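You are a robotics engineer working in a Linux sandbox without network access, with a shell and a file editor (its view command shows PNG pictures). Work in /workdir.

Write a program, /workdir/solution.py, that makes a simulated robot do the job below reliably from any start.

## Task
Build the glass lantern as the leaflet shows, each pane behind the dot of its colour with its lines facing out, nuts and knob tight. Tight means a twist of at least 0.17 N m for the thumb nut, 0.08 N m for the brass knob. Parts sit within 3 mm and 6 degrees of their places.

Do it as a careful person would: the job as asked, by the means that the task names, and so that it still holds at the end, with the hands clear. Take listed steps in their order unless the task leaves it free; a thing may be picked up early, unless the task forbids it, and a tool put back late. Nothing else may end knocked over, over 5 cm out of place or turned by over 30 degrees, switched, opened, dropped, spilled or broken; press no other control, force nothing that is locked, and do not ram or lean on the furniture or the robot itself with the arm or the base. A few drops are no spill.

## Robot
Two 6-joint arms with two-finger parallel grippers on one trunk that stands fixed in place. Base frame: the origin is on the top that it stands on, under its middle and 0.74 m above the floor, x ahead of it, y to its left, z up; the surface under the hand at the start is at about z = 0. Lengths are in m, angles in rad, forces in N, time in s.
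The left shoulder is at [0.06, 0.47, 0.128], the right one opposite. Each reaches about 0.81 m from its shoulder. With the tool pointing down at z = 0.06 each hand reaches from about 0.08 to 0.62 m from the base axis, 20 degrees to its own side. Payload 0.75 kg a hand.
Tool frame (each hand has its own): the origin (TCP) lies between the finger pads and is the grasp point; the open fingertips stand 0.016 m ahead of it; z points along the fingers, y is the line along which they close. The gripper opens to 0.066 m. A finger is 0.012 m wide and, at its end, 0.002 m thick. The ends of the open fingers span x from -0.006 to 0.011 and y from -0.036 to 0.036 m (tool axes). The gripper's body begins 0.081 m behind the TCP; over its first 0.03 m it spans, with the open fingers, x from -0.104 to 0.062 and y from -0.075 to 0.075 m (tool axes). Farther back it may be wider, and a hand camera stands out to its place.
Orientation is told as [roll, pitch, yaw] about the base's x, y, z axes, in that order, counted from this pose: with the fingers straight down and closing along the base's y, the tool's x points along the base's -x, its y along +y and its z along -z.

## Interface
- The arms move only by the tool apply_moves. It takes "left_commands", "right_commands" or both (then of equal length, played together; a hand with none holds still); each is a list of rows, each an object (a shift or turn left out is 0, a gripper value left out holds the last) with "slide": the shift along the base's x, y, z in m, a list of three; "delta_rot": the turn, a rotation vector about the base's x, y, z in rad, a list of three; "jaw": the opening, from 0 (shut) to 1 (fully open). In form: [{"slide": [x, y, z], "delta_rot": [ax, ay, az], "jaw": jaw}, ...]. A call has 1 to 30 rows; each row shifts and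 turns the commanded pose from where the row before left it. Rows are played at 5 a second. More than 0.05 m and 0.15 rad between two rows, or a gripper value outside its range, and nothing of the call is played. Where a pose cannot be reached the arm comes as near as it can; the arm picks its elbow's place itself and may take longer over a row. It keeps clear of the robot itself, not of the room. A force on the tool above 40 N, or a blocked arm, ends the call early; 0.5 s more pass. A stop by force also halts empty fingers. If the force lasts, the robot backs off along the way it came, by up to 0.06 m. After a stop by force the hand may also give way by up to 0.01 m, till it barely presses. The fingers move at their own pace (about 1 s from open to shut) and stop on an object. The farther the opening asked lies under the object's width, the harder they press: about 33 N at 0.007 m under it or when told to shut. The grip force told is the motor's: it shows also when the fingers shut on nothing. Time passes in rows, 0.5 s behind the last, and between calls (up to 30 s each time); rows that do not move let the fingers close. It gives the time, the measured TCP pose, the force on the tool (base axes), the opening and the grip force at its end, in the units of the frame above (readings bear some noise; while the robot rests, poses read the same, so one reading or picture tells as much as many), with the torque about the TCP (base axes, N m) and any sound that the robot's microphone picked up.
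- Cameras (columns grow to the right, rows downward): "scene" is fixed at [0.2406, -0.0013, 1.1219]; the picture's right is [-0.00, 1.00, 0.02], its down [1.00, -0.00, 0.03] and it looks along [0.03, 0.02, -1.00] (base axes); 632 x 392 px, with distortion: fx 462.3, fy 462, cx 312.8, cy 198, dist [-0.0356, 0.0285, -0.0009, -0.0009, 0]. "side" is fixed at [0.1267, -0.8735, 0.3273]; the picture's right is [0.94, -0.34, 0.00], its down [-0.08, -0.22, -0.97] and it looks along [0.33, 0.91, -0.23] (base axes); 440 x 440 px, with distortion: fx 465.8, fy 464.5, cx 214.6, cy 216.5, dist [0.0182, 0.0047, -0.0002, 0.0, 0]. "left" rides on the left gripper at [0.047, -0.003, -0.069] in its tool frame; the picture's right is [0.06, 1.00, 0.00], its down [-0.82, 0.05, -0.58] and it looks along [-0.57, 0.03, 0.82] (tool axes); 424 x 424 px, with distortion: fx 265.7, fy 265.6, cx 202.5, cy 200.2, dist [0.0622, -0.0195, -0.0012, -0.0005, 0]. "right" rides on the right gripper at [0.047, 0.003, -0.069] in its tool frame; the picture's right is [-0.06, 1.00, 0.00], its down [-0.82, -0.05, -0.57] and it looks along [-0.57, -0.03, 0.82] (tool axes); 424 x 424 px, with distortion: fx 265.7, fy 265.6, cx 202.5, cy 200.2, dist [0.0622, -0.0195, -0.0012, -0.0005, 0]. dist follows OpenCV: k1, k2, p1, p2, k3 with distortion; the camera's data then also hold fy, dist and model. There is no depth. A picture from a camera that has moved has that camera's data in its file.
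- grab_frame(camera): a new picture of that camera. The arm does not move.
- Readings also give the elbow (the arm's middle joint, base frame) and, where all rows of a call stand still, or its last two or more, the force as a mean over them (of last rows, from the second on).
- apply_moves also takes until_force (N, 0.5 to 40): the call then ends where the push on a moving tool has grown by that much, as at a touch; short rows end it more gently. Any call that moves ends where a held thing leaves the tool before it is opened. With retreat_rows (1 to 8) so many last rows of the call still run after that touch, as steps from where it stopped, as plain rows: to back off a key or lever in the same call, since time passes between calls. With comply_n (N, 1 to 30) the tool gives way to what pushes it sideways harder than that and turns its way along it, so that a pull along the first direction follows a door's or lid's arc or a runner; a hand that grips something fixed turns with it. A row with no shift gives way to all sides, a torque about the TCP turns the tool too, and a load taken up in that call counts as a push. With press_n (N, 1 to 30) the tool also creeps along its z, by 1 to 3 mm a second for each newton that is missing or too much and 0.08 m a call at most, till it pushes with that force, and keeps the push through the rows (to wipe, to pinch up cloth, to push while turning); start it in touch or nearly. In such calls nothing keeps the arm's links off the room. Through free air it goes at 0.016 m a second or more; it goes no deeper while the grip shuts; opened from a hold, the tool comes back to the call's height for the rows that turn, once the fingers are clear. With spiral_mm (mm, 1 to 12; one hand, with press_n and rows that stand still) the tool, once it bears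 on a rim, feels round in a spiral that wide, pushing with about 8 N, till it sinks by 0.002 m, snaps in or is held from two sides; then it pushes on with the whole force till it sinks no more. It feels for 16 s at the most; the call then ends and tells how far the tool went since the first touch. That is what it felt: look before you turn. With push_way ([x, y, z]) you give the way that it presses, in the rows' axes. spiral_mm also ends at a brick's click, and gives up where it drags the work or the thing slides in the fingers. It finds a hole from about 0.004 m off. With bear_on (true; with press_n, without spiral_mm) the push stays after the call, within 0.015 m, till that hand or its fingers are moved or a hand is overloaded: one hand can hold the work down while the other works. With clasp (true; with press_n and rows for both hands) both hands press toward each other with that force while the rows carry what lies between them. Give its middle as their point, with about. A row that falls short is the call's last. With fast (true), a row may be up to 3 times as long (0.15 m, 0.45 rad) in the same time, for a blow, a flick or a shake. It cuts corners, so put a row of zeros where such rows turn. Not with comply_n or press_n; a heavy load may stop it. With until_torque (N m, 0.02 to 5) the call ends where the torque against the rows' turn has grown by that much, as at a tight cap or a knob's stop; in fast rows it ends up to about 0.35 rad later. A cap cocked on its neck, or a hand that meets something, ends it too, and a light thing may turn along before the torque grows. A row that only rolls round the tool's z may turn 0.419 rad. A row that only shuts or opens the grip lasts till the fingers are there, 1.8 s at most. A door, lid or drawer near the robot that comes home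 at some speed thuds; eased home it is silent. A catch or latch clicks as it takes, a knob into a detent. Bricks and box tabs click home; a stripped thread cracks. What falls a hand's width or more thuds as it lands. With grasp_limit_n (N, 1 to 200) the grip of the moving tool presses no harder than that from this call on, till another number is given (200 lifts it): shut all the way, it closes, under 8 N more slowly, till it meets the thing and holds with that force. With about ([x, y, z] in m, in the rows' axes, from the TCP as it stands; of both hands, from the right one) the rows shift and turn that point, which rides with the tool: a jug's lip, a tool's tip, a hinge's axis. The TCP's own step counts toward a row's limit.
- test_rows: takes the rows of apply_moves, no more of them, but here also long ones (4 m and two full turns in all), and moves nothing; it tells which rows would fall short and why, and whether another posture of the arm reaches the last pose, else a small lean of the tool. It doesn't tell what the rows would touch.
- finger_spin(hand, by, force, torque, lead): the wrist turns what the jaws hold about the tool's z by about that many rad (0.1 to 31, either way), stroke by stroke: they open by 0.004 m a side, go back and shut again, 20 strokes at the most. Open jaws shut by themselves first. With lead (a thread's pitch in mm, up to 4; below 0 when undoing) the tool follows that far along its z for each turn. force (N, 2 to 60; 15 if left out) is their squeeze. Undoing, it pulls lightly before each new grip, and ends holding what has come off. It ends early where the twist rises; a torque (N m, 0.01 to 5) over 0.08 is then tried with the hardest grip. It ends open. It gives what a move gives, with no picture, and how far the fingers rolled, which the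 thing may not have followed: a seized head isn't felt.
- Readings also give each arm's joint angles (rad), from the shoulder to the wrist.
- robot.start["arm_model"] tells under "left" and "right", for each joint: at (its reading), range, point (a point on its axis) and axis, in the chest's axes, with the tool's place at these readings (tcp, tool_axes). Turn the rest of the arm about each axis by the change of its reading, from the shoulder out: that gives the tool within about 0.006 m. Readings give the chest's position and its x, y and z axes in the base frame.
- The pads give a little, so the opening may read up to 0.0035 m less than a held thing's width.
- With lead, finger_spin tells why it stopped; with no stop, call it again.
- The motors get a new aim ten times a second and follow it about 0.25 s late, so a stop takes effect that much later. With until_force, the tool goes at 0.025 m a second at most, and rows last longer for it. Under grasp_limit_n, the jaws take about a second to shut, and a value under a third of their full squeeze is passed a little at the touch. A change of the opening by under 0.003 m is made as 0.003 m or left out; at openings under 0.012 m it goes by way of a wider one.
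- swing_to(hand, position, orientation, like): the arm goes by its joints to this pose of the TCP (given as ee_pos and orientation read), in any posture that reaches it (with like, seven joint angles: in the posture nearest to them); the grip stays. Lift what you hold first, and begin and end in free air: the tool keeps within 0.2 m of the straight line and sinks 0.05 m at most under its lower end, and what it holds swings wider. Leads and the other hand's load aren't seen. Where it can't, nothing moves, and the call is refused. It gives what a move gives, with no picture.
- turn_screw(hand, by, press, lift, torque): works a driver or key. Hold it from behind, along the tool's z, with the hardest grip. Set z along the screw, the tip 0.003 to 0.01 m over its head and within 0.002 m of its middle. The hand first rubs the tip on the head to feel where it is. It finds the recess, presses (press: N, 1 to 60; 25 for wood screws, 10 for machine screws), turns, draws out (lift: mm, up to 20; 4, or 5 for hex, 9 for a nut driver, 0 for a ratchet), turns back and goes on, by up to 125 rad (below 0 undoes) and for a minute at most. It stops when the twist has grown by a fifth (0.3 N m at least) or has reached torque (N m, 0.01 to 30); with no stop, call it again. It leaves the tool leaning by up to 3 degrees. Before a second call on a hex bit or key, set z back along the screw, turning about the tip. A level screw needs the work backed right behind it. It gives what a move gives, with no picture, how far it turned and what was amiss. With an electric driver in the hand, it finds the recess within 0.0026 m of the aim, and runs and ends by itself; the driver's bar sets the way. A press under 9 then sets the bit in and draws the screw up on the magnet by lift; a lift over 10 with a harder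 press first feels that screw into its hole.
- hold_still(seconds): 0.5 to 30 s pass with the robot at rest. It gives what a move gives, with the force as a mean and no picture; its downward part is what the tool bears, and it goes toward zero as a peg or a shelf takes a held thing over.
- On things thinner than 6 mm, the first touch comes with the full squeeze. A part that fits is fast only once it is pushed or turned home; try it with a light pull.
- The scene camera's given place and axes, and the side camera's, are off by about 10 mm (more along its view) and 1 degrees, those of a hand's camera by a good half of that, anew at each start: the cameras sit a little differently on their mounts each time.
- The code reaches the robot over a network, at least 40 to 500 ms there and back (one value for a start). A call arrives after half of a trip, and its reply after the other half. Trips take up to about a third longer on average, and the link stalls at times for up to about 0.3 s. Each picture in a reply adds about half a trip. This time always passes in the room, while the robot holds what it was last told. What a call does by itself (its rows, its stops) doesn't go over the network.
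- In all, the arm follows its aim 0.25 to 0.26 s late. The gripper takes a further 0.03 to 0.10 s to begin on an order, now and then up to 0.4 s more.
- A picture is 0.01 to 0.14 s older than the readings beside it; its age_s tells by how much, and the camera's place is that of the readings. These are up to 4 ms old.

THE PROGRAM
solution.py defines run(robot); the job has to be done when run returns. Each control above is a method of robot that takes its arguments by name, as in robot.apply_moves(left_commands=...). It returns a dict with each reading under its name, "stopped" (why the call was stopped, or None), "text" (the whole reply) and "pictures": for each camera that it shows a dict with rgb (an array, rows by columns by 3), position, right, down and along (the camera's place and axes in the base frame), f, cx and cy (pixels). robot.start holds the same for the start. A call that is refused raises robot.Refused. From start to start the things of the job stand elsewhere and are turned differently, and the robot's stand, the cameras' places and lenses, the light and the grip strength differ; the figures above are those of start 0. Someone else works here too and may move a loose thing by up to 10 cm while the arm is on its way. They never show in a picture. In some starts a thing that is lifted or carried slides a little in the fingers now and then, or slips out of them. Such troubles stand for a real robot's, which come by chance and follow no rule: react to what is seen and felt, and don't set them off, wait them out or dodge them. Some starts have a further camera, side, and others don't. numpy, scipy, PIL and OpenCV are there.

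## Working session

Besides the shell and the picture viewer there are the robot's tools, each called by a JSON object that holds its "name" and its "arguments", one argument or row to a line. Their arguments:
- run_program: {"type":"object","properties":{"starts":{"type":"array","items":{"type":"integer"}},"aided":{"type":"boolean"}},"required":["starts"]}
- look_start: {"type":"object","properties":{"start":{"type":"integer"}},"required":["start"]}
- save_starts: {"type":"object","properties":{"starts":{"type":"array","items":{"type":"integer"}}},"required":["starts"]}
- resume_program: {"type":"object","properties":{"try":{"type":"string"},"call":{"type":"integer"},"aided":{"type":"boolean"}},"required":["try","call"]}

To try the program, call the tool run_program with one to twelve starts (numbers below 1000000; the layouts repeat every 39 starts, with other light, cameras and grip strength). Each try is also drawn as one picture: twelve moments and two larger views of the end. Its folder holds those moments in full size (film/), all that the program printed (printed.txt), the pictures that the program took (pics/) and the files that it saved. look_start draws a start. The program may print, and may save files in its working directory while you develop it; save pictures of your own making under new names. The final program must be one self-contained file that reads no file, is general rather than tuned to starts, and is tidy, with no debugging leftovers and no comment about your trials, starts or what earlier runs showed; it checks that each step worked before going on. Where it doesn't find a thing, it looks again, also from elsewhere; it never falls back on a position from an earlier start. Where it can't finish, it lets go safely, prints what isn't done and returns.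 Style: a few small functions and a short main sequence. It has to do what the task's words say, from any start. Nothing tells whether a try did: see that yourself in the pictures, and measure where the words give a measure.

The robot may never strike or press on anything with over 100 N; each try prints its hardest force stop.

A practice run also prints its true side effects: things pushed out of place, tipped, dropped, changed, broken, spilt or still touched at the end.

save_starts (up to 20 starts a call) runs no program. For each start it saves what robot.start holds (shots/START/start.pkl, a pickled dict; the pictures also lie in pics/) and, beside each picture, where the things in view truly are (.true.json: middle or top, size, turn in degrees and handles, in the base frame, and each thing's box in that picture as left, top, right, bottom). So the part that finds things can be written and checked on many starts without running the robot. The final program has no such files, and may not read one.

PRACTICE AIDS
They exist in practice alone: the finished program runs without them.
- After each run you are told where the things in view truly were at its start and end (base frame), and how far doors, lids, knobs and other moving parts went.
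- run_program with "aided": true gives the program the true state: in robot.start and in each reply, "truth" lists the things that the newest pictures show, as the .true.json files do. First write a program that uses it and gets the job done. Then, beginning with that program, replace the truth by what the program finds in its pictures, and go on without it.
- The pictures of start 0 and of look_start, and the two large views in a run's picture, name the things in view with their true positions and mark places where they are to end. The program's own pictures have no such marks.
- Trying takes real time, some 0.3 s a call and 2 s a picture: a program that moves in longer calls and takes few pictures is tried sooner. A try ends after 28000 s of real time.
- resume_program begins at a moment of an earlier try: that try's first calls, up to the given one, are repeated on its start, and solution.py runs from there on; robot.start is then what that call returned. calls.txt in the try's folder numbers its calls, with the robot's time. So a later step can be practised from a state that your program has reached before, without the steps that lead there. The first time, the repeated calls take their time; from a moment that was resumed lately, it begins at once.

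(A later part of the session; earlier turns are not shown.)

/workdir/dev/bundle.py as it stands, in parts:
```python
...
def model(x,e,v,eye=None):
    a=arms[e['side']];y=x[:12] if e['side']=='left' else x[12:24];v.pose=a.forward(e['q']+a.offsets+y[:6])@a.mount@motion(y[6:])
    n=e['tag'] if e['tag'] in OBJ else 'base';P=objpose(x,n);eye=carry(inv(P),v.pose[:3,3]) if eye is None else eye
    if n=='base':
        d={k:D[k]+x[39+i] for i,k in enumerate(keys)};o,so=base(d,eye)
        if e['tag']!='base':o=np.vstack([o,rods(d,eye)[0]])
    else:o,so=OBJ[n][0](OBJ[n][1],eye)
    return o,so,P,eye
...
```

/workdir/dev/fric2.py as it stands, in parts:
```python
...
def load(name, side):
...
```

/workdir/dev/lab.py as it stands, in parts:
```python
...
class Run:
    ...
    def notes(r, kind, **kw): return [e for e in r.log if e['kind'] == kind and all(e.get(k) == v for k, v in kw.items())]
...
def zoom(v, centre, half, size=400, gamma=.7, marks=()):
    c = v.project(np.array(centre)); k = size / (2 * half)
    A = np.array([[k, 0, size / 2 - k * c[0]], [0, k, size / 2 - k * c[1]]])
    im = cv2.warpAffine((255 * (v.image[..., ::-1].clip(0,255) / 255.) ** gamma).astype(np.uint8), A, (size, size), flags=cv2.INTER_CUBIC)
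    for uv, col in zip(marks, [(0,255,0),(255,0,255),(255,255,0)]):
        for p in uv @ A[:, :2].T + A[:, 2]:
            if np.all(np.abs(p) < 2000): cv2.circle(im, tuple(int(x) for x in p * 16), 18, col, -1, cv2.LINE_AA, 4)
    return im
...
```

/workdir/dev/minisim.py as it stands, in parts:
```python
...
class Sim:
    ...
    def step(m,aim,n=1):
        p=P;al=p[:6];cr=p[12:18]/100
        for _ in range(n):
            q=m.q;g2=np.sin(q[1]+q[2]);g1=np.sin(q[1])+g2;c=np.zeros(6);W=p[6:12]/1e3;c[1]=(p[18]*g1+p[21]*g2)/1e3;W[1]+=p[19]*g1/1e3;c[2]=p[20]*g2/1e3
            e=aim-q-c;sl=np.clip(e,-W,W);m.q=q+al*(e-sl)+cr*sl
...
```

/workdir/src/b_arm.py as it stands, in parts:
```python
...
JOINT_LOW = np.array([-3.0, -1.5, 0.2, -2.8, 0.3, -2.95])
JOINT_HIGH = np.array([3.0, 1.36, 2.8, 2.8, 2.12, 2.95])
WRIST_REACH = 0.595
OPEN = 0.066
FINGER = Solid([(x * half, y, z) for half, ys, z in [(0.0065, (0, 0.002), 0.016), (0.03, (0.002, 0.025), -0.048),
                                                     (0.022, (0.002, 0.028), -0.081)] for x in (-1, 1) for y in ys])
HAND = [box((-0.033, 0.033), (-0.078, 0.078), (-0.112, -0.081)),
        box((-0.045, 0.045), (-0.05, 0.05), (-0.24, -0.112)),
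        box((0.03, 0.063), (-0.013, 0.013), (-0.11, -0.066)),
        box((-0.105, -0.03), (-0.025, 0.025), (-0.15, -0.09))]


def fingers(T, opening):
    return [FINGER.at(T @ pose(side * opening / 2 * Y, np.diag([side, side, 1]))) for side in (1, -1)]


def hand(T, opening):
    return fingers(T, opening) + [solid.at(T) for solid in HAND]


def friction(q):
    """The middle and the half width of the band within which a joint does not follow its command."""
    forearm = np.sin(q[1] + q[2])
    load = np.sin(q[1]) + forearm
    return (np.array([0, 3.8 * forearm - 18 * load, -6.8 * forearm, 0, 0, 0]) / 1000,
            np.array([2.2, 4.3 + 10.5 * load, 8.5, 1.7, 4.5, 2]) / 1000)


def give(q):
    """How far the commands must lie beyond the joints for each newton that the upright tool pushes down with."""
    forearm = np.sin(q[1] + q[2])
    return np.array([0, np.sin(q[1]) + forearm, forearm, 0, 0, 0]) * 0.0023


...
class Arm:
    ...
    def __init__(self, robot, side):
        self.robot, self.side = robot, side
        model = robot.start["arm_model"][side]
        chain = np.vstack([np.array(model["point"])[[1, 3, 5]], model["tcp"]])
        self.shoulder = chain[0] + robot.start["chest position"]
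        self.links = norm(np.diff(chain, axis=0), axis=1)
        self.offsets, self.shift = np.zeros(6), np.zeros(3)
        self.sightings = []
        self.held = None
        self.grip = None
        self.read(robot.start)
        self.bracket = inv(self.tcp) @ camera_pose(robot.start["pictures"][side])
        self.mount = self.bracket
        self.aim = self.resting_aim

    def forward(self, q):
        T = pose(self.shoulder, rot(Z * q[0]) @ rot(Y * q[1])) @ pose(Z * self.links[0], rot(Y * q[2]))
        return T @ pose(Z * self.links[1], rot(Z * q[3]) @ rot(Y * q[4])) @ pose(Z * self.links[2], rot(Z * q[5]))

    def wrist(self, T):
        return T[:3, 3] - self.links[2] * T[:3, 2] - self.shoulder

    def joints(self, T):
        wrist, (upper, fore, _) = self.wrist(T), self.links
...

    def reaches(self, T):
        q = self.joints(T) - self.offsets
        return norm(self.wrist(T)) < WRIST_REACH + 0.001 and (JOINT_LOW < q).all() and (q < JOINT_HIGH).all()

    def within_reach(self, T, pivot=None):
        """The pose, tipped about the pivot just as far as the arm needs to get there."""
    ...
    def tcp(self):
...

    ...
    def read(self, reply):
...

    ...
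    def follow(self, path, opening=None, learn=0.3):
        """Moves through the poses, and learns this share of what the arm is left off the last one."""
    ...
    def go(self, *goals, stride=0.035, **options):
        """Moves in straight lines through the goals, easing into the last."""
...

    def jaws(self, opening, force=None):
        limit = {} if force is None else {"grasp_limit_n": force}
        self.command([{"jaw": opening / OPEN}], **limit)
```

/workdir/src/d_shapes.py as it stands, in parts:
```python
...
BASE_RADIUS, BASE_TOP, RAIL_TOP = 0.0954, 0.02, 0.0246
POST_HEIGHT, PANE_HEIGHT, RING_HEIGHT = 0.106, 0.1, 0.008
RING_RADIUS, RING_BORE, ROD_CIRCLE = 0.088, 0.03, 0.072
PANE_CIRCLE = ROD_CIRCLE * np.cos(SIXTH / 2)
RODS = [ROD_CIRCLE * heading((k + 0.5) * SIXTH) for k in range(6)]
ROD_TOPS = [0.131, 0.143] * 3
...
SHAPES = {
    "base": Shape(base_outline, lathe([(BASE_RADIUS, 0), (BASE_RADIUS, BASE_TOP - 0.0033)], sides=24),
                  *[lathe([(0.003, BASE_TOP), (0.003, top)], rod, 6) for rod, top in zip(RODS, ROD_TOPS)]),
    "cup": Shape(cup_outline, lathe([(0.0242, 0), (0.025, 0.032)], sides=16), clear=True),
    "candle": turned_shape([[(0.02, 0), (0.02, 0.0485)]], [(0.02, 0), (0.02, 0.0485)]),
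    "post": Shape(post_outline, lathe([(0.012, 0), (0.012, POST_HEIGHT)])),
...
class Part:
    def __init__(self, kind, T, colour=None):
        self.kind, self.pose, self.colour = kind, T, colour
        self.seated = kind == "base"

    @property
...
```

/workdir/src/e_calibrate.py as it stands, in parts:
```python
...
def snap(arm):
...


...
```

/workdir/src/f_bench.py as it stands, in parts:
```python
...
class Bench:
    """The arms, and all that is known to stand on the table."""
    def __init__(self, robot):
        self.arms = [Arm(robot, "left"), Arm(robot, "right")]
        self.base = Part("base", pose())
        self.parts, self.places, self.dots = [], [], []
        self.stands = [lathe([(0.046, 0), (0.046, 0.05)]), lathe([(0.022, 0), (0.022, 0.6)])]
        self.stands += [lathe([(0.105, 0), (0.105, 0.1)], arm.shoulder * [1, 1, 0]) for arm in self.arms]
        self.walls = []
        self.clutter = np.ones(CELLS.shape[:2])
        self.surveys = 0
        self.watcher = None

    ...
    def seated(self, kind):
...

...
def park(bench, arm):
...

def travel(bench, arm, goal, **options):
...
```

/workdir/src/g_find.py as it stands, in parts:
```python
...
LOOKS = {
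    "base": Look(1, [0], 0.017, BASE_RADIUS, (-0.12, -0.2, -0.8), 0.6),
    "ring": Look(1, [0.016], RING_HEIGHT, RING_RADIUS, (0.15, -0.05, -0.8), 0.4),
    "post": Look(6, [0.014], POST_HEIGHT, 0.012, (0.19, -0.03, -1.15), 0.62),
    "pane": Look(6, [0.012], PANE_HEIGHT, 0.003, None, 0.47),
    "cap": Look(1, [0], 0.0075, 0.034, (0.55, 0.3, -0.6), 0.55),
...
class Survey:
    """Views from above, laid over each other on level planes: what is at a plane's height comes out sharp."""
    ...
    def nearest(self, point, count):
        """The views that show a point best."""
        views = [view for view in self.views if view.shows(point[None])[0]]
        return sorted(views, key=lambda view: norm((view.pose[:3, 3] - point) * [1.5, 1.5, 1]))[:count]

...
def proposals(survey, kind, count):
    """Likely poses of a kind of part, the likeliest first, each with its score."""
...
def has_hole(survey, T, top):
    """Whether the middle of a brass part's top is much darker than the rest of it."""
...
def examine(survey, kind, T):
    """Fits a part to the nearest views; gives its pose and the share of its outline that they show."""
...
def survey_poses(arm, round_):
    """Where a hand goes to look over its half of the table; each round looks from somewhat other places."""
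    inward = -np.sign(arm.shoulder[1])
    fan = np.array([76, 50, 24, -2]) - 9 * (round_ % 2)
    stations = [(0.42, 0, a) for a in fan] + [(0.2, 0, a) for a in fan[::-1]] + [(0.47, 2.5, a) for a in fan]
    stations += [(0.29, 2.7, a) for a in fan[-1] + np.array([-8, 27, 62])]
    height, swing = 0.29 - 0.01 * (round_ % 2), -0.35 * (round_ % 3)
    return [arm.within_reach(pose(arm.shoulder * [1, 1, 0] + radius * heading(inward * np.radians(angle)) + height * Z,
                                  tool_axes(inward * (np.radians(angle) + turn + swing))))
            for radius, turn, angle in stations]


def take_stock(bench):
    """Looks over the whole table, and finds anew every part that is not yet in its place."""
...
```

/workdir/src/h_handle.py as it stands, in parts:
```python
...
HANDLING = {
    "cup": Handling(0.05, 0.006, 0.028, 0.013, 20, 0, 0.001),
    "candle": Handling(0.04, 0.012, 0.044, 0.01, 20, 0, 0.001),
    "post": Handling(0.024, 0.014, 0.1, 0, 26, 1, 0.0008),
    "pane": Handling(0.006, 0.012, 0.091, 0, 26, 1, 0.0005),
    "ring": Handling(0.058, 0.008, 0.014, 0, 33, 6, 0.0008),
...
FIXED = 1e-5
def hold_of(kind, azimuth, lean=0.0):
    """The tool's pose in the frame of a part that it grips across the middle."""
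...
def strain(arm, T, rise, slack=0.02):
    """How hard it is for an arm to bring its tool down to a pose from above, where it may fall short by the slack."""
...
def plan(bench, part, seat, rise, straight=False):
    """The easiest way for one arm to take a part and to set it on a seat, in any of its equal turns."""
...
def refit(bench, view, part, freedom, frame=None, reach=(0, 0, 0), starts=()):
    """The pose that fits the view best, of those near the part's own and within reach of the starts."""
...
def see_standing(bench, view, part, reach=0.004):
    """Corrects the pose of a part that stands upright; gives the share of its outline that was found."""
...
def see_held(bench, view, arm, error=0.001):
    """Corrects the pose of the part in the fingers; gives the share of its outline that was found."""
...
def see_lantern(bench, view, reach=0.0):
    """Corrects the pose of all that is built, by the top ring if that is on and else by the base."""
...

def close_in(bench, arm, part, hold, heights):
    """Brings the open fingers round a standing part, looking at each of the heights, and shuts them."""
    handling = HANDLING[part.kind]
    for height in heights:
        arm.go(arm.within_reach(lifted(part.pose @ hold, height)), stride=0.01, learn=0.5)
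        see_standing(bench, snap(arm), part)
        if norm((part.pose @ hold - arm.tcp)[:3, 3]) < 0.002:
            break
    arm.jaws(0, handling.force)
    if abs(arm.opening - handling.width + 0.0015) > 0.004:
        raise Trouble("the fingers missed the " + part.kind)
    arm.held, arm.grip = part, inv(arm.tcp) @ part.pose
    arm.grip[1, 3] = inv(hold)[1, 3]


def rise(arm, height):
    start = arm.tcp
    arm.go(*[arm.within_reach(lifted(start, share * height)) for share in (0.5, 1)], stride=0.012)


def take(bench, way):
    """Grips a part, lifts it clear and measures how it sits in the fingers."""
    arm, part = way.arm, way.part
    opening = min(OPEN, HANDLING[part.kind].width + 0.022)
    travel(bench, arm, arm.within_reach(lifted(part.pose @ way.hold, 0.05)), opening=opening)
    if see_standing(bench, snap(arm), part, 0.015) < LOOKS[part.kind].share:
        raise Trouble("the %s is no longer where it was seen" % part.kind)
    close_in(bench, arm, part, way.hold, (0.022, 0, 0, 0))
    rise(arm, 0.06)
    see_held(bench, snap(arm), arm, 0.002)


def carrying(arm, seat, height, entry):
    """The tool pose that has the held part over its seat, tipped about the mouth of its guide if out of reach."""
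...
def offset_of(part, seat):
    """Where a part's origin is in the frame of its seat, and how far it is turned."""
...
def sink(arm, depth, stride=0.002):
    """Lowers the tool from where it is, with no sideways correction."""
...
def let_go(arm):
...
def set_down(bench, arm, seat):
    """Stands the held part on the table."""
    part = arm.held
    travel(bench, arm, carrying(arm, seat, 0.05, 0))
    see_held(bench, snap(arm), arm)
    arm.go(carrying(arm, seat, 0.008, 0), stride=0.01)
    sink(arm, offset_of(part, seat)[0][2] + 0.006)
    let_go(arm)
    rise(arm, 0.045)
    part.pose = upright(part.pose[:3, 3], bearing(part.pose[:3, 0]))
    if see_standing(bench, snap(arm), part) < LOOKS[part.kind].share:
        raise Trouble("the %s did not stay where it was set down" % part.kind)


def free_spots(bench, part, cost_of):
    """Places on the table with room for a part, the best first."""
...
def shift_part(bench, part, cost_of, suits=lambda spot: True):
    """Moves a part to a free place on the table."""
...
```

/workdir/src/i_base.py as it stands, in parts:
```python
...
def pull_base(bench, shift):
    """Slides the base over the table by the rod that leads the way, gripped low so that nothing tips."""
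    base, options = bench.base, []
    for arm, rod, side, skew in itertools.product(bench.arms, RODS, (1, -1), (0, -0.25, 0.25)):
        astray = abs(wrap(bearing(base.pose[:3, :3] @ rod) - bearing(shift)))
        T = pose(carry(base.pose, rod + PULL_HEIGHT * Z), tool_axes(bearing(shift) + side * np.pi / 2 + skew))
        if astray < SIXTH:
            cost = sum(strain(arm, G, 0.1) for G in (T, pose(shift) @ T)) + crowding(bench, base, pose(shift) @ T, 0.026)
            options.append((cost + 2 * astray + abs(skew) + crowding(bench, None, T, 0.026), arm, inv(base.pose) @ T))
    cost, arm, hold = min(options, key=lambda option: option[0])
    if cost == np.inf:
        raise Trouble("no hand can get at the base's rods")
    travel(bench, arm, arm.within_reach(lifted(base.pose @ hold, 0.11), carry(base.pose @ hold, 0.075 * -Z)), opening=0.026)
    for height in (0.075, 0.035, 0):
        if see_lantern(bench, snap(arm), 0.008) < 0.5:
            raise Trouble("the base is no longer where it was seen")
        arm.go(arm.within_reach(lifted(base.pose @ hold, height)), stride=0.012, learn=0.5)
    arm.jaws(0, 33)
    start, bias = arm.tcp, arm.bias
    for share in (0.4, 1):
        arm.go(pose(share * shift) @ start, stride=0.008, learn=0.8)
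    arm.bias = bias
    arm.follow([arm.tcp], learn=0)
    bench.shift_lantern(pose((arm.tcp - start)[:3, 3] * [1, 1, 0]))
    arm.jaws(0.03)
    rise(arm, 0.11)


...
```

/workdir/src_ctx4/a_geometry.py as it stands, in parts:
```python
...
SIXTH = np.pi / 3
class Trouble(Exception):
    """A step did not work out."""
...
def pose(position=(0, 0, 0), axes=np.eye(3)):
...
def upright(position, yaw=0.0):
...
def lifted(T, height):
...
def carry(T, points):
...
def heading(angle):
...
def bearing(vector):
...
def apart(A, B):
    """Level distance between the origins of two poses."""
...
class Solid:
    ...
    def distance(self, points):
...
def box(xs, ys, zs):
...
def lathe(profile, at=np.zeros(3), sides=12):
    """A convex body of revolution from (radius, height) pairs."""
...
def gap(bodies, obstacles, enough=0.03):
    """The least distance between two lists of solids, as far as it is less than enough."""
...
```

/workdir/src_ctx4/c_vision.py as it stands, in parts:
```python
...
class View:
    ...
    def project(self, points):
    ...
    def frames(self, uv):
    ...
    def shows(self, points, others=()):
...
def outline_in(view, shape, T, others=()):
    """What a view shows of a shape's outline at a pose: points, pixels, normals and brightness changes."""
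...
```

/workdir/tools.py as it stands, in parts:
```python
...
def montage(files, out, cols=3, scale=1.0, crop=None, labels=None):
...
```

```bash
cd /workdir
python3 - <<'E'
import re
def sub(f,a,b,n=1):
    s=open(f).read(); assert s.count(a)>=1,(f,a); open(f,'w').write(s.replace(a,b) if n==0 else s.replace(a,b,n))
sub('src/b_arm.py','''def fingers(T''','''HAND_POINTS = np.vstack([FINGER.points * [side, side, 1] + side * 0.03 * Y for side in (1, -1)] + [box.points for box in HAND])


def fingers(T''')
s=open('src/b_arm.py').read().replace('(-0.15, -0.09))]\n\n\nHAND_POINTS','(-0.15, -0.09))]\nHAND_POINTS').replace('[box.points for box in HAND]','[part.points for part in HAND]');open('src/b_arm.py','w').write(s)
sub('src/b_arm.py','''        self.offsets, self.shift''','''        self.foot = lathe([(0.117, 0), (0.117, 0.07), (0.09, 0.095)], self.shoulder * [1, 1, 0], 24)
        self.offsets, self.shift''')
sub('src/b_arm.py','''        q = self.joints(T) - self.offsets
        return norm(self.wrist(T)) < WRIST_REACH + 0.001 and (JOINT_LOW < q).all() and (q < JOINT_HIGH).all()
''','''        """Whether the joints allow a pose, and the robot does not take it to be too near the arm's own foot."""
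        q = self.joints(T) - self.offsets
        if self.foot.distance(T[:3, 3]) < 0.1 and self.foot.distance(carry(self.forward(q), HAND_POINTS)).min() < 0:
            return False
        return norm(self.wrist(T)) < WRIST_REACH + 0.001 and (JOINT_LOW < q).all() and (q < JOINT_HIGH).all()
''')
sub('src/f_bench.py','''[lathe([(0.105, 0), (0.105, 0.1)], arm.shoulder''','''[lathe([(0.1, 0), (0.1, 0.07), (0.08, 0.1)], arm.shoulder''')
sub('src/i_base.py','''    start, bias = arm.tcp, arm.bias
    for share in (0.4, 1):
        arm.go(pose(share * shift) @ start, stride=0.008, learn=0.8)
    arm.bias = bias
    arm.follow([arm.tcp], learn=0)
''','''    start, lag = arm.tcp, np.zeros(3)
    for share in (0.4, 1):
        arm.go(pose(share * shift + lag) @ start, stride=0.008, learn=0)
        lag = 0.8 * (share * shift + (start - arm.tcp)[:3, 3]) * [1, 1, 0]
    arm.relax()
''')
sub('src/i_base.py',', stride=0.012, learn=0.5)',', stride=0.012)')
sub('src/h_handle.py',', stride=0.01, learn=0.5)',', stride=0.01)')
sub('src/b_arm.py','''    def jaws(''','''    def relax(self):
        """Takes back any push, by commanding the pose that the arm is in."""
        self.follow([self.tcp], learn=0)

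    def jaws(''')
E
cat > tmp/a.py <<'E'
from dev.lab import *
r=Run('024_start4')
for e in r.notes('survey'): print(e['call'],len(e['views']),[(k,T[:3,3].round(3)) for k,T,c in e['found'] if k=='nut'])
P=np.array([.143,.369,.012])
ims=[]
for e in r.notes('survey')[:2]:
    for v in e['views']:
        V=Vw(r,v)
        if V.frames(V.project(P)): ims.append(zoom(V,P,50,200)); print(v['call'],V.shows(P[None]),V.project(P).round(),norm(V.pose[:3,3]-P).round(2))
montage(ims,'tmp/m1.png',6)
E
./build.sh dev/hooks.py; ./py tmp/a.py
```

```text
1667 solution.py
99 30 [('nut', array([0.166, 0.237, 0.014])), ('nut', array([0.161, 0.296, 0.013])), ('nut', array([0.143, 0.37 , 0.013]))]
259 30 [('nut', array([0.166, 0.237, 0.015])), ('nut', array([0.161, 0.296, 0.015]))]
784 30 []
847 30 [('nut', array([0.142, 0.37 , 0.013]))]
55 [False] [ 35. 216.] 0.52
57 [False] [ 75. 230.] 0.52
59 [ True] [100. 247.] 0.53
61 [ True] [112. 268.] 0.57
63 [ True] [194. 224.] 0.46
65 [ True] [178. 188.] 0.42
67 [ True] [134. 160.] 0.41
71 [ True] [272. 279.] 0.6
85 [ True] [266. 334.] 0.78
93 [False] [ 77. 376.] 1.05
217 [False] [ 12. 199.] 0.5
219 [False] [ 33. 228.] 0.53
221 [False] [ 33. 252.] 0.57
223 [ True] [139. 227.] 0.47
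225 [ True] [140. 191.] 0.42
227 [False] [108. 147.] 0.4
251 [ True] [114. 366.] 0.92
253 [ True] [218. 400.] 1.11
255 [ True] [146. 387.] 1.06
```

View /workdir/tmp/m1.png

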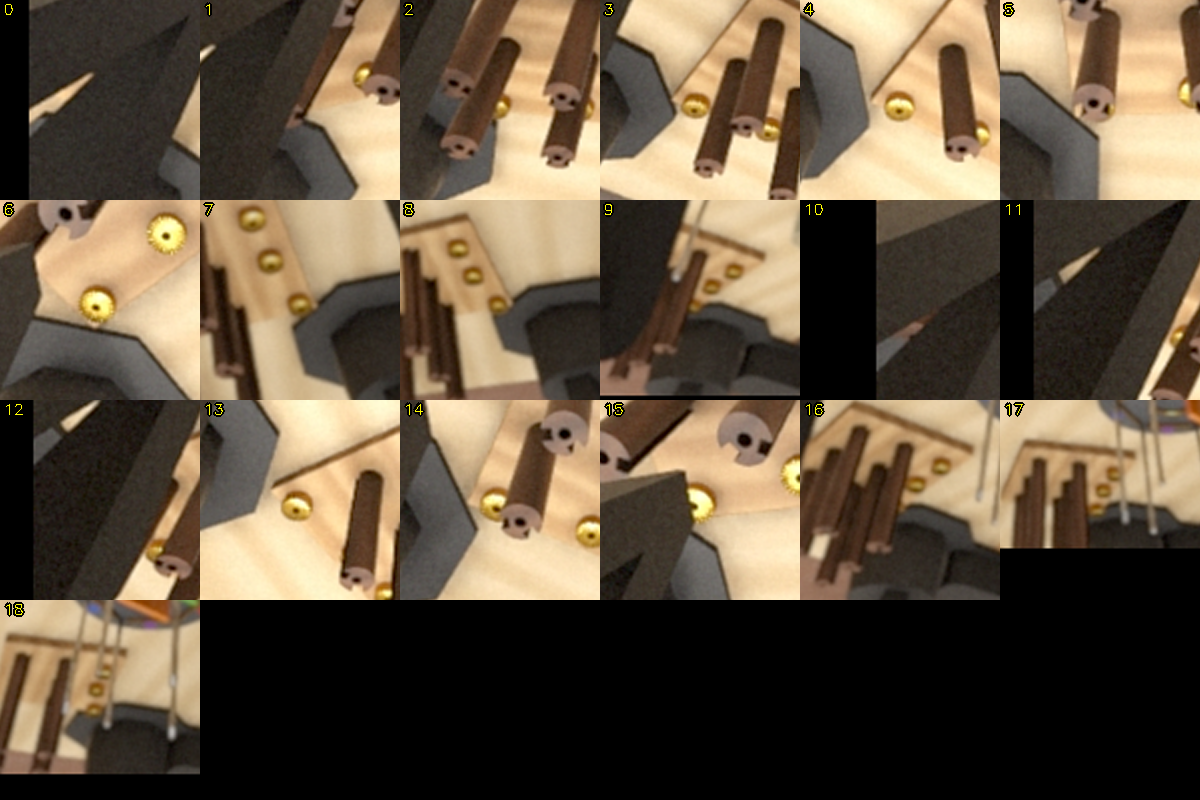

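```bash
cd /workdir && cat > tmp/a.py <<'E'
from dev.lab import *
r=Run('024_start4')
P=np.array([.143,.369,.012])
ims=[]
for e in r.notes('survey')[1:]:
    S=Survey([Vw(r,v) for v in e['views']])
    print([(round(sc,2),T[:3,3].round(3)) for sc,T in proposals(S,'nut',15) if norm(T[:2,3]-P[:2])<.02])
    T,share=examine(S,'nut',pose([.143,.369,.014]));print(T[:3,3],share,has_hole(S,T,.012))
    for V in S.nearest(P,5): ims.append(zoom(V,P,30,200,marks=[outline_in(V,SHAPES['nut'],T)[1]]))
montage(ims,'tmp/m1.png',5)
E
./py tmp/a.py
```

```text
[(np.float32(0.41), array([0.146, 0.37 , 0.014])), (np.float32(0.27), array([0.136, 0.37 , 0.   ]))]
[0.1429 0.3702 0.0134] 0 False
[(np.float32(0.65), array([0.144, 0.372, 0.   ])), (np.float32(0.62), array([0.144, 0.368, 0.014]))]
[0.143  0.3684 0.0145] 0 False
[(np.float32(0.49), array([0.144, 0.37 , 0.014])), (np.float32(0.42), array([0.14, 0.37, 0.  ]))]
[0.1419 0.3704 0.0132] 0.9423116177448156 True
```

View /workdir/tmp/m1.png

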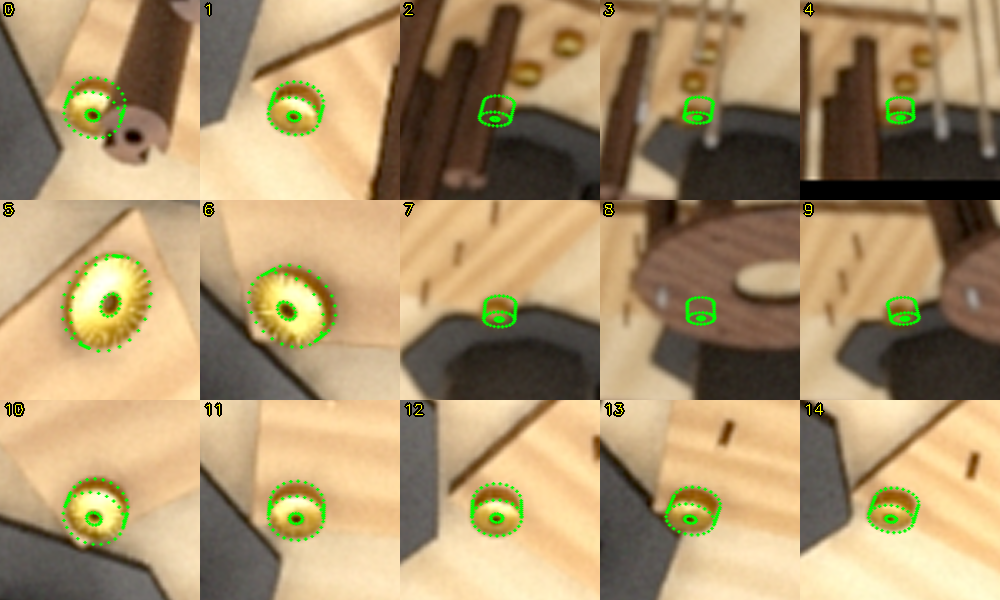

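```bash
cd /workdir && cat > tools_edit.py <<'E'
def sub(f,a,b):
    f='/workdir/src/'+f if '/' not in f else f
    s=open(f).read(); assert s.count(a)==1,(f,a,s.count(a)); open(f,'w').write(s.replace(a,b))
E
cat > tmp/e.py <<'E'
from tools_edit import sub
sub('g_find.py','if view.shows(point[None])[0]]','if view.shows(point[None])[0] and norm(view.pose[:3, 3] - point) < 0.65]')
sub('g_find.py','''    stations = [(0.42, 0, a) for a in fan] + [(0.2, 0, a) for a in fan[::-1]] + [(0.47, 2.5, a) for a in fan]
    stations += [(0.29, 2.7, a) for a in fan[-1] + np.array([-8, 27, 62])]
    height, swing = 0.29 - 0.01 * (round_ % 2), -0.35 * (round_ % 3)
''','''    stations = [(0.42, 0.29, 0, a) for a in fan] + [(0.2, 0.29, 0, a) for a in fan[::-1]] + [(0.47, 0.29, 2.5, a) for a in fan]
    stations += [(0.23, 0.22, 2.7, a) for a in fan[::-1]]
    swing = -0.35 * (round_ % 3)
''')
sub('g_find.py','for radius, turn, angle in stations]','for radius, height, turn, angle in stations]')
sub('d_shapes.py','''        self.seated = kind == "base"
''','''        self.seated, self.seat = kind == "base", None
''')
E
./py tmp/e.py
cat > src/j_build.py <<'E'


# ---------------------------------------------------------------- building

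Seat = collections.namedtuple("Seat", "name kind anchor local entry colour", defaults=[None])
LEVER = {"pane": 0.029, "ring": ROD_CIRCLE, "post": 0.015}
PROBES = [np.zeros(3)] * 2 + [r * heading(a * np.pi / 2) for r in (1, 2) for a in (1, 3, 0, 2, 0.5, 2.5, 1.5, 3.5)]


def seats_of(dots):
    """The leaflet's steps after the first: which part goes where, and how far above its seat its guide begins."""
    eaves = BASE_TOP + POST_HEIGHT
    roof = eaves + RING_HEIGHT
    return ([Seat("cup", "cup", "base", pose(BASE_TOP * Z), 0.005), Seat("candle", "candle", "base", pose(0.0255 * Z), 0.0265)]
            + [Seat("post %d" % (k + 1), "post", "base", upright(RODS[k] + BASE_TOP * Z, (k + 3.5) * SIXTH), ROD_TOPS[k] - BASE_TOP)
               for k in range(6)]
            + [Seat(colour + " pane", "pane", "base", upright(PANE_CIRCLE * heading(k * SIXTH) + RAIL_TOP * Z, (k - 1.5) * SIXTH),
                    eaves - RAIL_TOP, colour) for k, colour in enumerate(dots)]
            + [Seat("top ring", "ring", "base", pose(eaves * Z), max(ROD_TOPS) - eaves)]
            + [Seat("thumb nut %d" % (k // 2 + 1), "nut", "base", pose(RODS[k] + roof * Z), ROD_TOPS[k] - roof) for k in (1, 3, 5)]
            + [Seat("cap", "cap", "ring", pose(0.0032 * Z), 0.0048), Seat("knob", "knob", "cap", pose(0.0366 * Z), 0.008)])


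def locate(bench, seat, view=None):
    """Where a seat is, corrected by a view if one is given."""
    anchor = bench.seated(seat.anchor)[0]
    if view:
        see_lantern(bench, view)
        if anchor.kind == "cap":
            see_standing(bench, view, anchor)
    return anchor.pose @ seat.local


def fetch(bench, seat):
    """Takes the part for a seat, by way of a place on the table if no one arm can do it. Gives the arm."""
    def best_way(parts):
        ways = [plan(bench, part, locate(bench, seat), seat.entry + 0.012, seat.kind in THREADS) for part in parts]
        return min(ways, key=lambda way: way.cost)

    parts = [part for part in bench.loose(seat.kind) if part.colour == seat.colour]
    if not parts:
        raise Trouble("no %s was found" % seat.kind)
    way = best_way(parts)
    if not way.arm and not HANDLING[seat.kind].turns:
        owner = min(bench.arms, key=lambda arm: apart(pose(arm.shoulder), locate(bench, seat)))
        part = min(parts, key=lambda part: apart(pose(owner.shoulder), part.pose))
        shift_part(bench, part, lambda spots: sum(weight * (norm((spots - arm.shoulder)[:, :2], axis=1) - 0.555).clip(0)
                                                  for arm in bench.arms for weight in [30 if arm is owner else 5]),
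                   lambda spot: best_way([Part(part.kind, spot)]).arm)
        way = best_way([part])
    if not way.arm:
        raise Trouble("no arm can bring the %s to its place" % seat.kind)
    way.part.seat = seat._replace(local=seat.local @ inv(locate(bench, seat)) @ way.seat)
    if bench.watcher is not way.arm:
        travel(bench, way.arm, way.arm.within_reach(lifted(way.seat @ way.hold, seat.entry + 0.04)), opening=OPEN)
        see_lantern(bench, snap(way.arm), 0.008)
        bench.watcher = way.arm
    take(bench, way)
    return way.arm


def see_offset(bench, arm):
    """Takes a picture, and gives the held part's shift and turn from its seat."""
    view = snap(arm)
    see_held(bench, view, arm)
    return offset_of(arm.held, locate(bench, arm.held.seat, view))


def over_seat(bench, arm, height, aside=np.zeros(3)):
    """The tool pose that has the held part at a height over its seat."""
    seat = arm.held.seat
    return carrying(arm, locate(bench, seat) @ pose(aside), height, seat.entry)


def line_up(bench, arm, probe):
    """Brings the held part just over the mouth of its guide, till the picture shows it there. Gives the gap."""
    seat, play = arm.held.seat, HANDLING[arm.held.kind].play
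    aside = 1.4 * play * probe
    for attempt in range(12):
        arm.go(*[over_seat(bench, arm, seat.entry + height, aside) for height in (0.012, 0.004)], stride=0.004)
        shift, turn = see_offset(bench, arm)
        miss = norm((shift - aside)[:2] * ([0.6, 1] if seat.kind == "pane" else 1)) + 0.5 * abs(turn) * LEVER.get(seat.kind, 0)
        if miss < play * (1 + attempt / 8):
            break
    return shift[2] - seat.entry


def height_held(bench, arm):
    see_held(bench, snap(arm), arm)
    return offset_of(arm.held, locate(bench, arm.held.seat))[0][2]


def insert(bench, arm):
    """Finds the mouth of the guide with the held part, and lowers the part to its seat."""
    seat = arm.held.seat
    for probe in PROBES:
        sink(arm, line_up(bench, arm, probe) + 0.009)
        height = height_held(bench, arm)
        if height < seat.entry - 0.003:
            break
    else:
        raise Trouble("the %s does not go in" % seat.name)
    for extra in (0.002, 0.006, 0.012):
        heights = np.linspace(height - 0.003, -extra, 4 + int(abs(height) / 0.005))
        arm.follow([over_seat(bench, arm, h) for h in heights], learn=0)
        height = height_held(bench, arm)
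        if height < 0.0015:
            return


def see_seated(bench, view, part):
    """Measures a part in its guide; gives its height over its seat and the share of its outline that was found."""
    seat = locate(bench, part.seat, view)
    part.pose = lifted(seat, offset_of(part, seat)[0][2])
    frame = upright(part.pose[:3, 3], bearing((part.pose - view.pose)[:3, 3]))
    loose = 0.002 if part.kind in ("cup", "candle", "cap") else FIXED
    freedom = [loose, 0.001, 0.003, FIXED, FIXED, 0.05 if HANDLING[part.kind].turns else FIXED]
    part.pose, share = refit(bench, view, part, freedom, frame, [0, 0, 0.008], [part.pose])
    return offset_of(part, seat)[0][2], share


def leave(bench, arm, part):
    """Draws the open hand off a part, and checks that the part sits on its seat."""
    rise(arm, 0.045)
    height, share = see_seated(bench, snap(arm), part)
    if share < 0.6 * LOOKS[part.kind].share or height > 0.005:
        part.seated = False
        raise Trouble("the %s is not in its place" % part.seat.name)
    if part.kind != "cap":
        part.pose = locate(bench, part.seat)


# ---------------------------------------------------------------- screwing

Thread = collections.namedtuple("Thread", "torque push")
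THREADS = {"nut": Thread(0.3, 4), "knob": Thread(0.15, 18)}
WRIST_STIFFNESS = 10.4


def stroke_for(bench, arm, T):
    """The turn about the upright that winds the wrist back from a pose, and the free stroke from there."""
    angles = np.linspace(-2.7, 2.7, 37) - (arm.joints(T) - arm.offsets)[5]
    free = [gap(hand(T @ upright(0 * Z, angle), 0.04), bench.fixtures) > 0.012 for angle in angles]
    runs = [[angle for angle, _ in run] for clear, run in itertools.groupby(zip(angles, free), lambda x: x[1]) if clear]
    if not runs:
        raise Trouble("the hand has no room to turn")
    longest = max(runs, key=len)
    return -longest[0], longest[-1] - longest[0]


def roll(arm, angle, push, **options):
    """Turns the wrist alone, clockwise, while the arm pushes down so many newtons; tells whether nothing stopped it."""
    aims = np.tile(arm.q + friction(arm.q)[0] + push * give(arm.q), (2 + int(abs(angle) / 0.14), 1))
    aims[:, 5] += np.linspace(0, angle, len(aims))
    return arm.play(aims, **options)


def tighten(arm, thread):
    """Turns on in small steps till the twist is reached; tells whether it was."""
    roll(arm, 0, thread.push, pause=3)
    for _ in range(12):
        lacking = thread.torque - arm.reply[arm.side + "_wrist_torque"][2]
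        if lacking < 0:
            return True
        if not arm.play([arm.aim + np.eye(6)[5] * (0.004 + lacking / WRIST_STIFFNESS)], pause=3):
            break
    return False


def is_caught(bench, arm):
    """Whether the thread holds the part down against a light pull."""
    arm.relax()
    start, low = arm.tcp, see_offset(bench, arm)[0][2]
    for pull in (0.003, 0.006, 0.009):
        arm.follow([lifted(start, pull)] * 3, learn=0)
        if see_offset(bench, arm)[0][2] > low + 0.0015:
            return False
        if (arm.tcp - start)[2, 3] > 0.003:
            break
    arm.follow([start] * 3, learn=0)
    return True


def start_thread(bench, arm):
    """Sets the held part on its thread and gives it a first turn."""
    part = arm.held
    for probe in PROBES[:10]:
        back, stroke = stroke_for(bench, arm, over_seat(bench, arm, 0))
        part.seat = part.seat._replace(local=part.seat.local @ upright(0 * Z, back))
        arm.go(over_seat(bench, arm, part.seat.entry + 0.016))
        see_offset(bench, arm)
        sink(arm, line_up(bench, arm, probe) + 0.006)
        roll(arm, stroke, 4, until_torque=0.15)
        if is_caught(bench, arm):
            return
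        rise(arm, 0.015)
    raise Trouble("the %s does not take its thread" % part.seat.name)


def fasten(bench, arm, part):
    """Turns a part down its thread, stroke by stroke, till it is tight."""
    thread = THREADS[part.kind]
    for _ in range(30):
        back, stroke = stroke_for(bench, arm, locate(bench, part.seat) @ hold_of(part.kind, 0))
        part.pose = lifted(locate(bench, part.seat), offset_of(part, locate(bench, part.seat))[0][2])
        close_in(bench, arm, part, hold_of(part.kind, back), (0.003, 0, 0, 0), see_seated, 33)
        tight = not roll(arm, stroke, thread.push, until_torque=thread.torque / 2) and tighten(arm, thread)
        arm.relax()
        let_go(arm)
        if tight:
            return
    raise Trouble("the %s does not get tight" % part.seat.name)


# ---------------------------------------------------------------- the job

def install(bench, seat):
    """Brings a part to its seat and checks it there; takes up the work where an earlier attempt left it."""
    part = next((part for part in bench.seated(seat.kind) if part.seat.name == seat.name), None)
    if part:
        arm = bench.watcher
        travel(bench, arm, lifted(locate(bench, part.seat) @ hold_of(part.kind, 0), 0.05), opening=0.05)
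    else:
        arm = next((arm for arm in bench.arms if arm.held), None) or fetch(bench, seat)
        part = arm.held
        travel(bench, arm, over_seat(bench, arm, seat.entry + 0.025))
        see_offset(bench, arm)
        (start_thread if seat.kind in THREADS else insert)(bench, arm)
        let_go(arm)
        part.seated = True
    if seat.kind in THREADS:
        fasten(bench, arm, part)
    leave(bench, arm, part)


def recover(bench):
    """Gets the hands clear after a mishap and, unless a part is still in hand, looks over the table anew."""
    for arm in bench.arms:
        arm.relax()
        if arm.held and (arm.held.seated or not is_holding(arm, arm.held.kind)):
            arm.held = None
        if arm.tcp[2, 3] < 0.22:
            if not arm.held:
                arm.jaws(min(OPEN, arm.opening + 0.012))
            rise(arm, 0.23 - arm.tcp[2, 3])
    if bench.dots and not any(arm.held for arm in bench.arms):
        take_stock(bench)


def persist(bench, step, *arguments):
    """Tries a step, and tries again after a mishap."""
    for attempt in range(4):
        try:
            if attempt:
                recover(bench)
            return step(bench, *arguments)
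        except Trouble as trouble:
            print("Trouble:", trouble)
    raise Trouble("too many mishaps")


def withdraw(bench):
    """Stands whatever is still in hand on the table, and parks both arms."""
    for arm in bench.arms:
        if arm.held and not arm.held.seated:
            spots = [spot @ upright(0 * Z, bearing(arm.held.pose[:3, 0])) for spot in free_spots(bench, arm.held, lambda spots: 0)]
            set_down(bench, arm, next(spot for spot in spots if strain(arm, spot @ inv(arm.grip), 0.05) < np.inf))
        park(bench, arm)


def run(robot):
    bench, undone = Bench(robot), ["everything"]
    try:
        persist(bench, place_base)
        undone = [seat.name for seat in seats_of(bench.dots)]
        for seat in seats_of(bench.dots):
            persist(bench, install, seat)
            undone.remove(seat.name)
    except Trouble:
        print("Not done:", ", ".join(undone))
    try:
        persist(bench, withdraw)
    except Trouble:
        print("Not done: the hands are not parked")
E
cat > tmp/e.py <<'E'
from tools_edit import sub
sub('h_handle.py','''def close_in(bench, arm, part, hold, heights):
    """Brings the open fingers round a standing part, looking at each of the heights, and shuts them."""
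    handling = HANDLING[part.kind]
    for height in heights:
        arm.go(arm.within_reach(lifted(part.pose @ hold, height)), stride=0.01)
        see_standing(bench, snap(arm), part)
        if norm((part.pose @ hold - arm.tcp)[:3, 3]) < 0.002:
            break
    arm.jaws(0, handling.force)
    if abs(arm.opening - handling.width + 0.0015) > 0.004:
''','''def is_holding(arm, kind):
    return abs(arm.opening - HANDLING[kind].width + 0.0015) < 0.0035


def close_in(bench, arm, part, hold, heights, see, force):
    """Brings the open fingers round a part, seeing it anew at each of the heights, and shuts them."""
    for height in heights:
        arm.go(arm.within_reach(lifted(part.pose @ hold, height)), stride=0.01)
        see(bench, snap(arm), part)
        if norm((part.pose @ hold - arm.tcp)[:3, 3]) < 0.002:
            break
    arm.jaws(0, force)
    if not is_holding(arm, part.kind):
''')
sub('h_handle.py','(0.022, 0, 0, 0))','(0.022, 0, 0, 0), see_standing, HANDLING[part.kind].force)')
E
./py tmp/e.py; ./build.sh
```

```text
1696 solution.py
```

```bash
cd /workdir && df -h . | tail -1; du -sh runs/024_start4/* ; ls runs/024_start4/pics | head -5; ls runs/024_start4/pics | wc -l; head -3 runs/024_start4/calls.txt; tail -3 runs/024_start4/calls.txt; grep -h "STOP" runs/024*/printed.txt | sed 's/[0-9.]\+/#/g' | sort | uniq -c
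```

```text
/dev/vda        252G  3.7G   78G   5% /
20K	runs/024_start4/calls.txt
3.2M	runs/024_start4/film
1.4M	runs/024_start4/film.png
95M	runs/024_start4/log.pkl
93M	runs/024_start4/pics
36K	runs/024_start4/printed.txt
80K	runs/024_start4/solution.py
000_left.json
000_left.png
000_right.json
000_right.png
000_scene.json
702
1 3.8 s apply_moves
2 7.6 s apply_moves
3 7.7 s grab_frame
858 1673.5 s apply_moves
859 1673.6 s grab_frame
860 1676.1 s apply_moves
      1   [#] STOP apply_moves stopped in row # (left hand): the held thing left the tool; the commanded pose is now the measured one
      8   [#] STOP apply_moves stopped in row # (left hand): the torque grew by the amount asked; the commanded pose is now the measured one
      1   [#] STOP apply_moves stopped in row # (right hand): the held thing left the tool; the commanded pose is now the measured one
      2   [#] STOP apply_moves stopped in row # (right hand): the torque grew by the amount asked; the commanded pose is now the measured one
```

```bash
cd /workdir && cat dev/lanes.py; python3 -c "
import json;d=json.load(open('shots/4/pics/000_scene.true.json'))
for t in (d if isinstance(d,list) else d.get('things',d)): print(str(t)[:230])"
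```

```text
from dev.lab import *
import json
for n in (4,27,36,34):
    class R: start=pickle.load(open(f'shots/{n}/start.pkl','rb'))
    th={}
    for f in glob.glob(f'shots/{n}/pics/000_*.true.json'):
        for t in json.load(open(f))['things']: th[t['name'],tuple(t['centre'])]=t
    th=list(th.values()); g=lambda w:[(np.array(t['centre']),np.radians(t['yaw']),t['name']) for t in th if w in t['name']]
    b=Bench(R); c,yaw,_=g('base')[0]; b.base.pose=upright(c*[1,1,0],yaw-np.pi/2); b.parts.append(b.base)
    for c,yaw,nm in g('post'): b.parts.append(Part('post',upright(c-Z*.053,yaw+np.pi)))
    for c,yaw,nm in g('pane'): b.parts.append(Part('pane',upright(c-Z*.05,yaw+np.pi),nm.split()[0]))
    mask=np.zeros(CELLS.shape[:2],bool)
    for p in b.loose('pane'):
        l=carry(inv(p.pose),CELLS); mask|=(abs(l[...,0])<.044)&(abs(l[...,1])<.025)
    for p in b.loose('post'):
        l=carry(inv(p.pose),CELLS); mask|=(abs(l[...,0]+.02)<.06)&(abs(l[...,1])<.032)
    b.clutter=CELL*ndimage.distance_transform_edt(~mask)
    l=s._lane(b); e=l[-1]; d=[norm((e-a.shoulder)[:2]) for a in b.arms]
    print(n,len(b.loose('pane')),l[0,:2].round(3),'->',e[:2].round(3),'d %.3f %.3f'%tuple(d),'room %.3f'%(b.room(l,b.base).min()-BASE_RADIUS),end=' ')
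    if d[1]>.468 or e[0]<.185:
        for y in np.arange(0,60,10):
            b.base.pose=upright(e,np.radians(y)); worst=[]
            S=seats_of(COLOURS); keep=list(b.parts)
            for kind in ('post','pane'):
                w=[]
                for st in S:
                    if st.kind==kind:
                        P=[p for p in b.loose(kind) if p.colour==st.colour][:1]
                        if P: w.append(s._plan(b,P[0],locate(b,st),st.entry+.012).cost)
                worst.append(max(w))
                for st in S:
                    if st.kind==kind=='post': q=Part('post',locate(b,st)); q.seated=True; b.parts.append(q)
            b.parts=keep
            print('%.1f/%.1f'%tuple(worst),end=' ')
    print()
{'name': 'slate lantern base', 'centre': [0.395, 0.058, 0.072], 'size': [0.19, 0.19, 0.143], 'yaw': -108.0, 'tilt': 0, 'foot_top_z': [0.0, 0.143], 'box': [294, 103, 365, 185]}
{'name': 'grooved post', 'centre': [0.212, 0.365, 0.067], 'size': [0.024, 0.024, 0.106], 'yaw': 5.0, 'tilt': 0, 'foot_top_z': [0.014, 0.12], 'box': [190, 194, 212, 213]}
{'name': 'grooved post', 'centre': [0.218, 0.3, 0.067], 'size': [0.024, 0.024, 0.106], 'yaw': 5.0, 'tilt': 0, 'foot_top_z': [0.014, 0.12], 'box': [218, 194, 237, 212]}
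{'name': 'grooved post', 'centre': [0.223, 0.235, 0.067], 'size': [0.024, 0.024, 0.106], 'yaw': 5.0, 'tilt': 0, 'foot_top_z': [0.014, 0.12], 'box': [245, 193, 262, 212]}
{'name': 'grooved post', 'centre': [0.271, 0.37, 0.067], 'size': [0.024, 0.024, 0.106], 'yaw': 5.0, 'tilt': 0, 'foot_top_z': [0.014, 0.12], 'box': [199, 177, 213, 190]}
{'name': 'grooved post', 'centre': [0.277, 0.305, 0.067], 'size': [0.024, 0.024, 0.106], 'yaw': 5.0, 'tilt': 0, 'foot_top_z': [0.014, 0.12], 'box': [219, 169, 237, 190]}
{'name': 'grooved post', 'centre': [0.283, 0.24, 0.067], 'size': [0.024, 0.024, 0.106], 'yaw': 5.0, 'tilt': 0, 'foot_top_z': [0.014, 0.12], 'box': [246, 168, 262, 189]}
{'name': 'red pane', 'centre': [0.178, -0.236, 0.062], 'size': [0.058, 0.006, 0.1], 'yaw': 160.0, 'tilt': 0, 'foot_top_z': [0.012, 0.112], 'box': [435, 220, 456, 248]}
{'name': 'orange pane', 'centre': [0.219, -0.123, 0.062], 'size': [0.058, 0.006, 0.1], 'yaw': 160.0, 'tilt': 0, 'foot_top_z': [0.012, 0.112], 'box': [390, 200, 408, 228]}
{'name': 'yellow pane', 'centre': [0.151, -0.311, 0.062], 'size': [0.058, 0.006, 0.1], 'yaw': 160.0, 'tilt': 0, 'foot_top_z': [0.012, 0.112], 'box': [465, 235, 489, 261]}
{'name': 'green pane', 'centre': [0.206, -0.161, 0.062], 'size': [0.058, 0.006, 0.1], 'yaw': 160.0, 'tilt': 0, 'foot_top_z': [0.012, 0.112], 'box': [405, 207, 424, 235]}
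{'name': 'blue pane', 'centre': [0.164, -0.274, 0.062], 'size': [0.058, 0.006, 0.1], 'yaw': 160.0, 'tilt': 0, 'foot_top_z': [0.012, 0.112], 'box': [450, 227, 472, 254]}
{'name': 'purple pane', 'centre': [0.192, -0.199, 0.062], 'size': [0.058, 0.006, 0.1], 'yaw': 160.0, 'tilt': 0, 'foot_top_z': [0.012, 0.112], 'box': [419, 214, 440, 241]}
{'name': 'glass candle cup', 'centre': [0.165, 0.074, 0.016], 'size': [0.05, 0.05, 0.032], 'yaw': 27.0, 'tilt': 0, 'foot_top_z': [0.0, 0.032], 'box': [307, 224, 328, 244]}
{'name': 'votive candle', 'centre': [0.449, -0.302, 0.025], 'size': [0.04, 0.039, 0.05], 'yaw': 121.0, 'tilt': 0, 'foot_top_z': [0.0, 0.05], 'box': [455, 137, 466, 148]}
{'name': 'top ring', 'centre': [0.531, 0.431, 0.02], 'size': [0.176, 0.176, 0.008], 'yaw': -86.0, 'tilt': 0, 'foot_top_z': [0.016, 0.024], 'box': [166, 63, 230, 123]}
```

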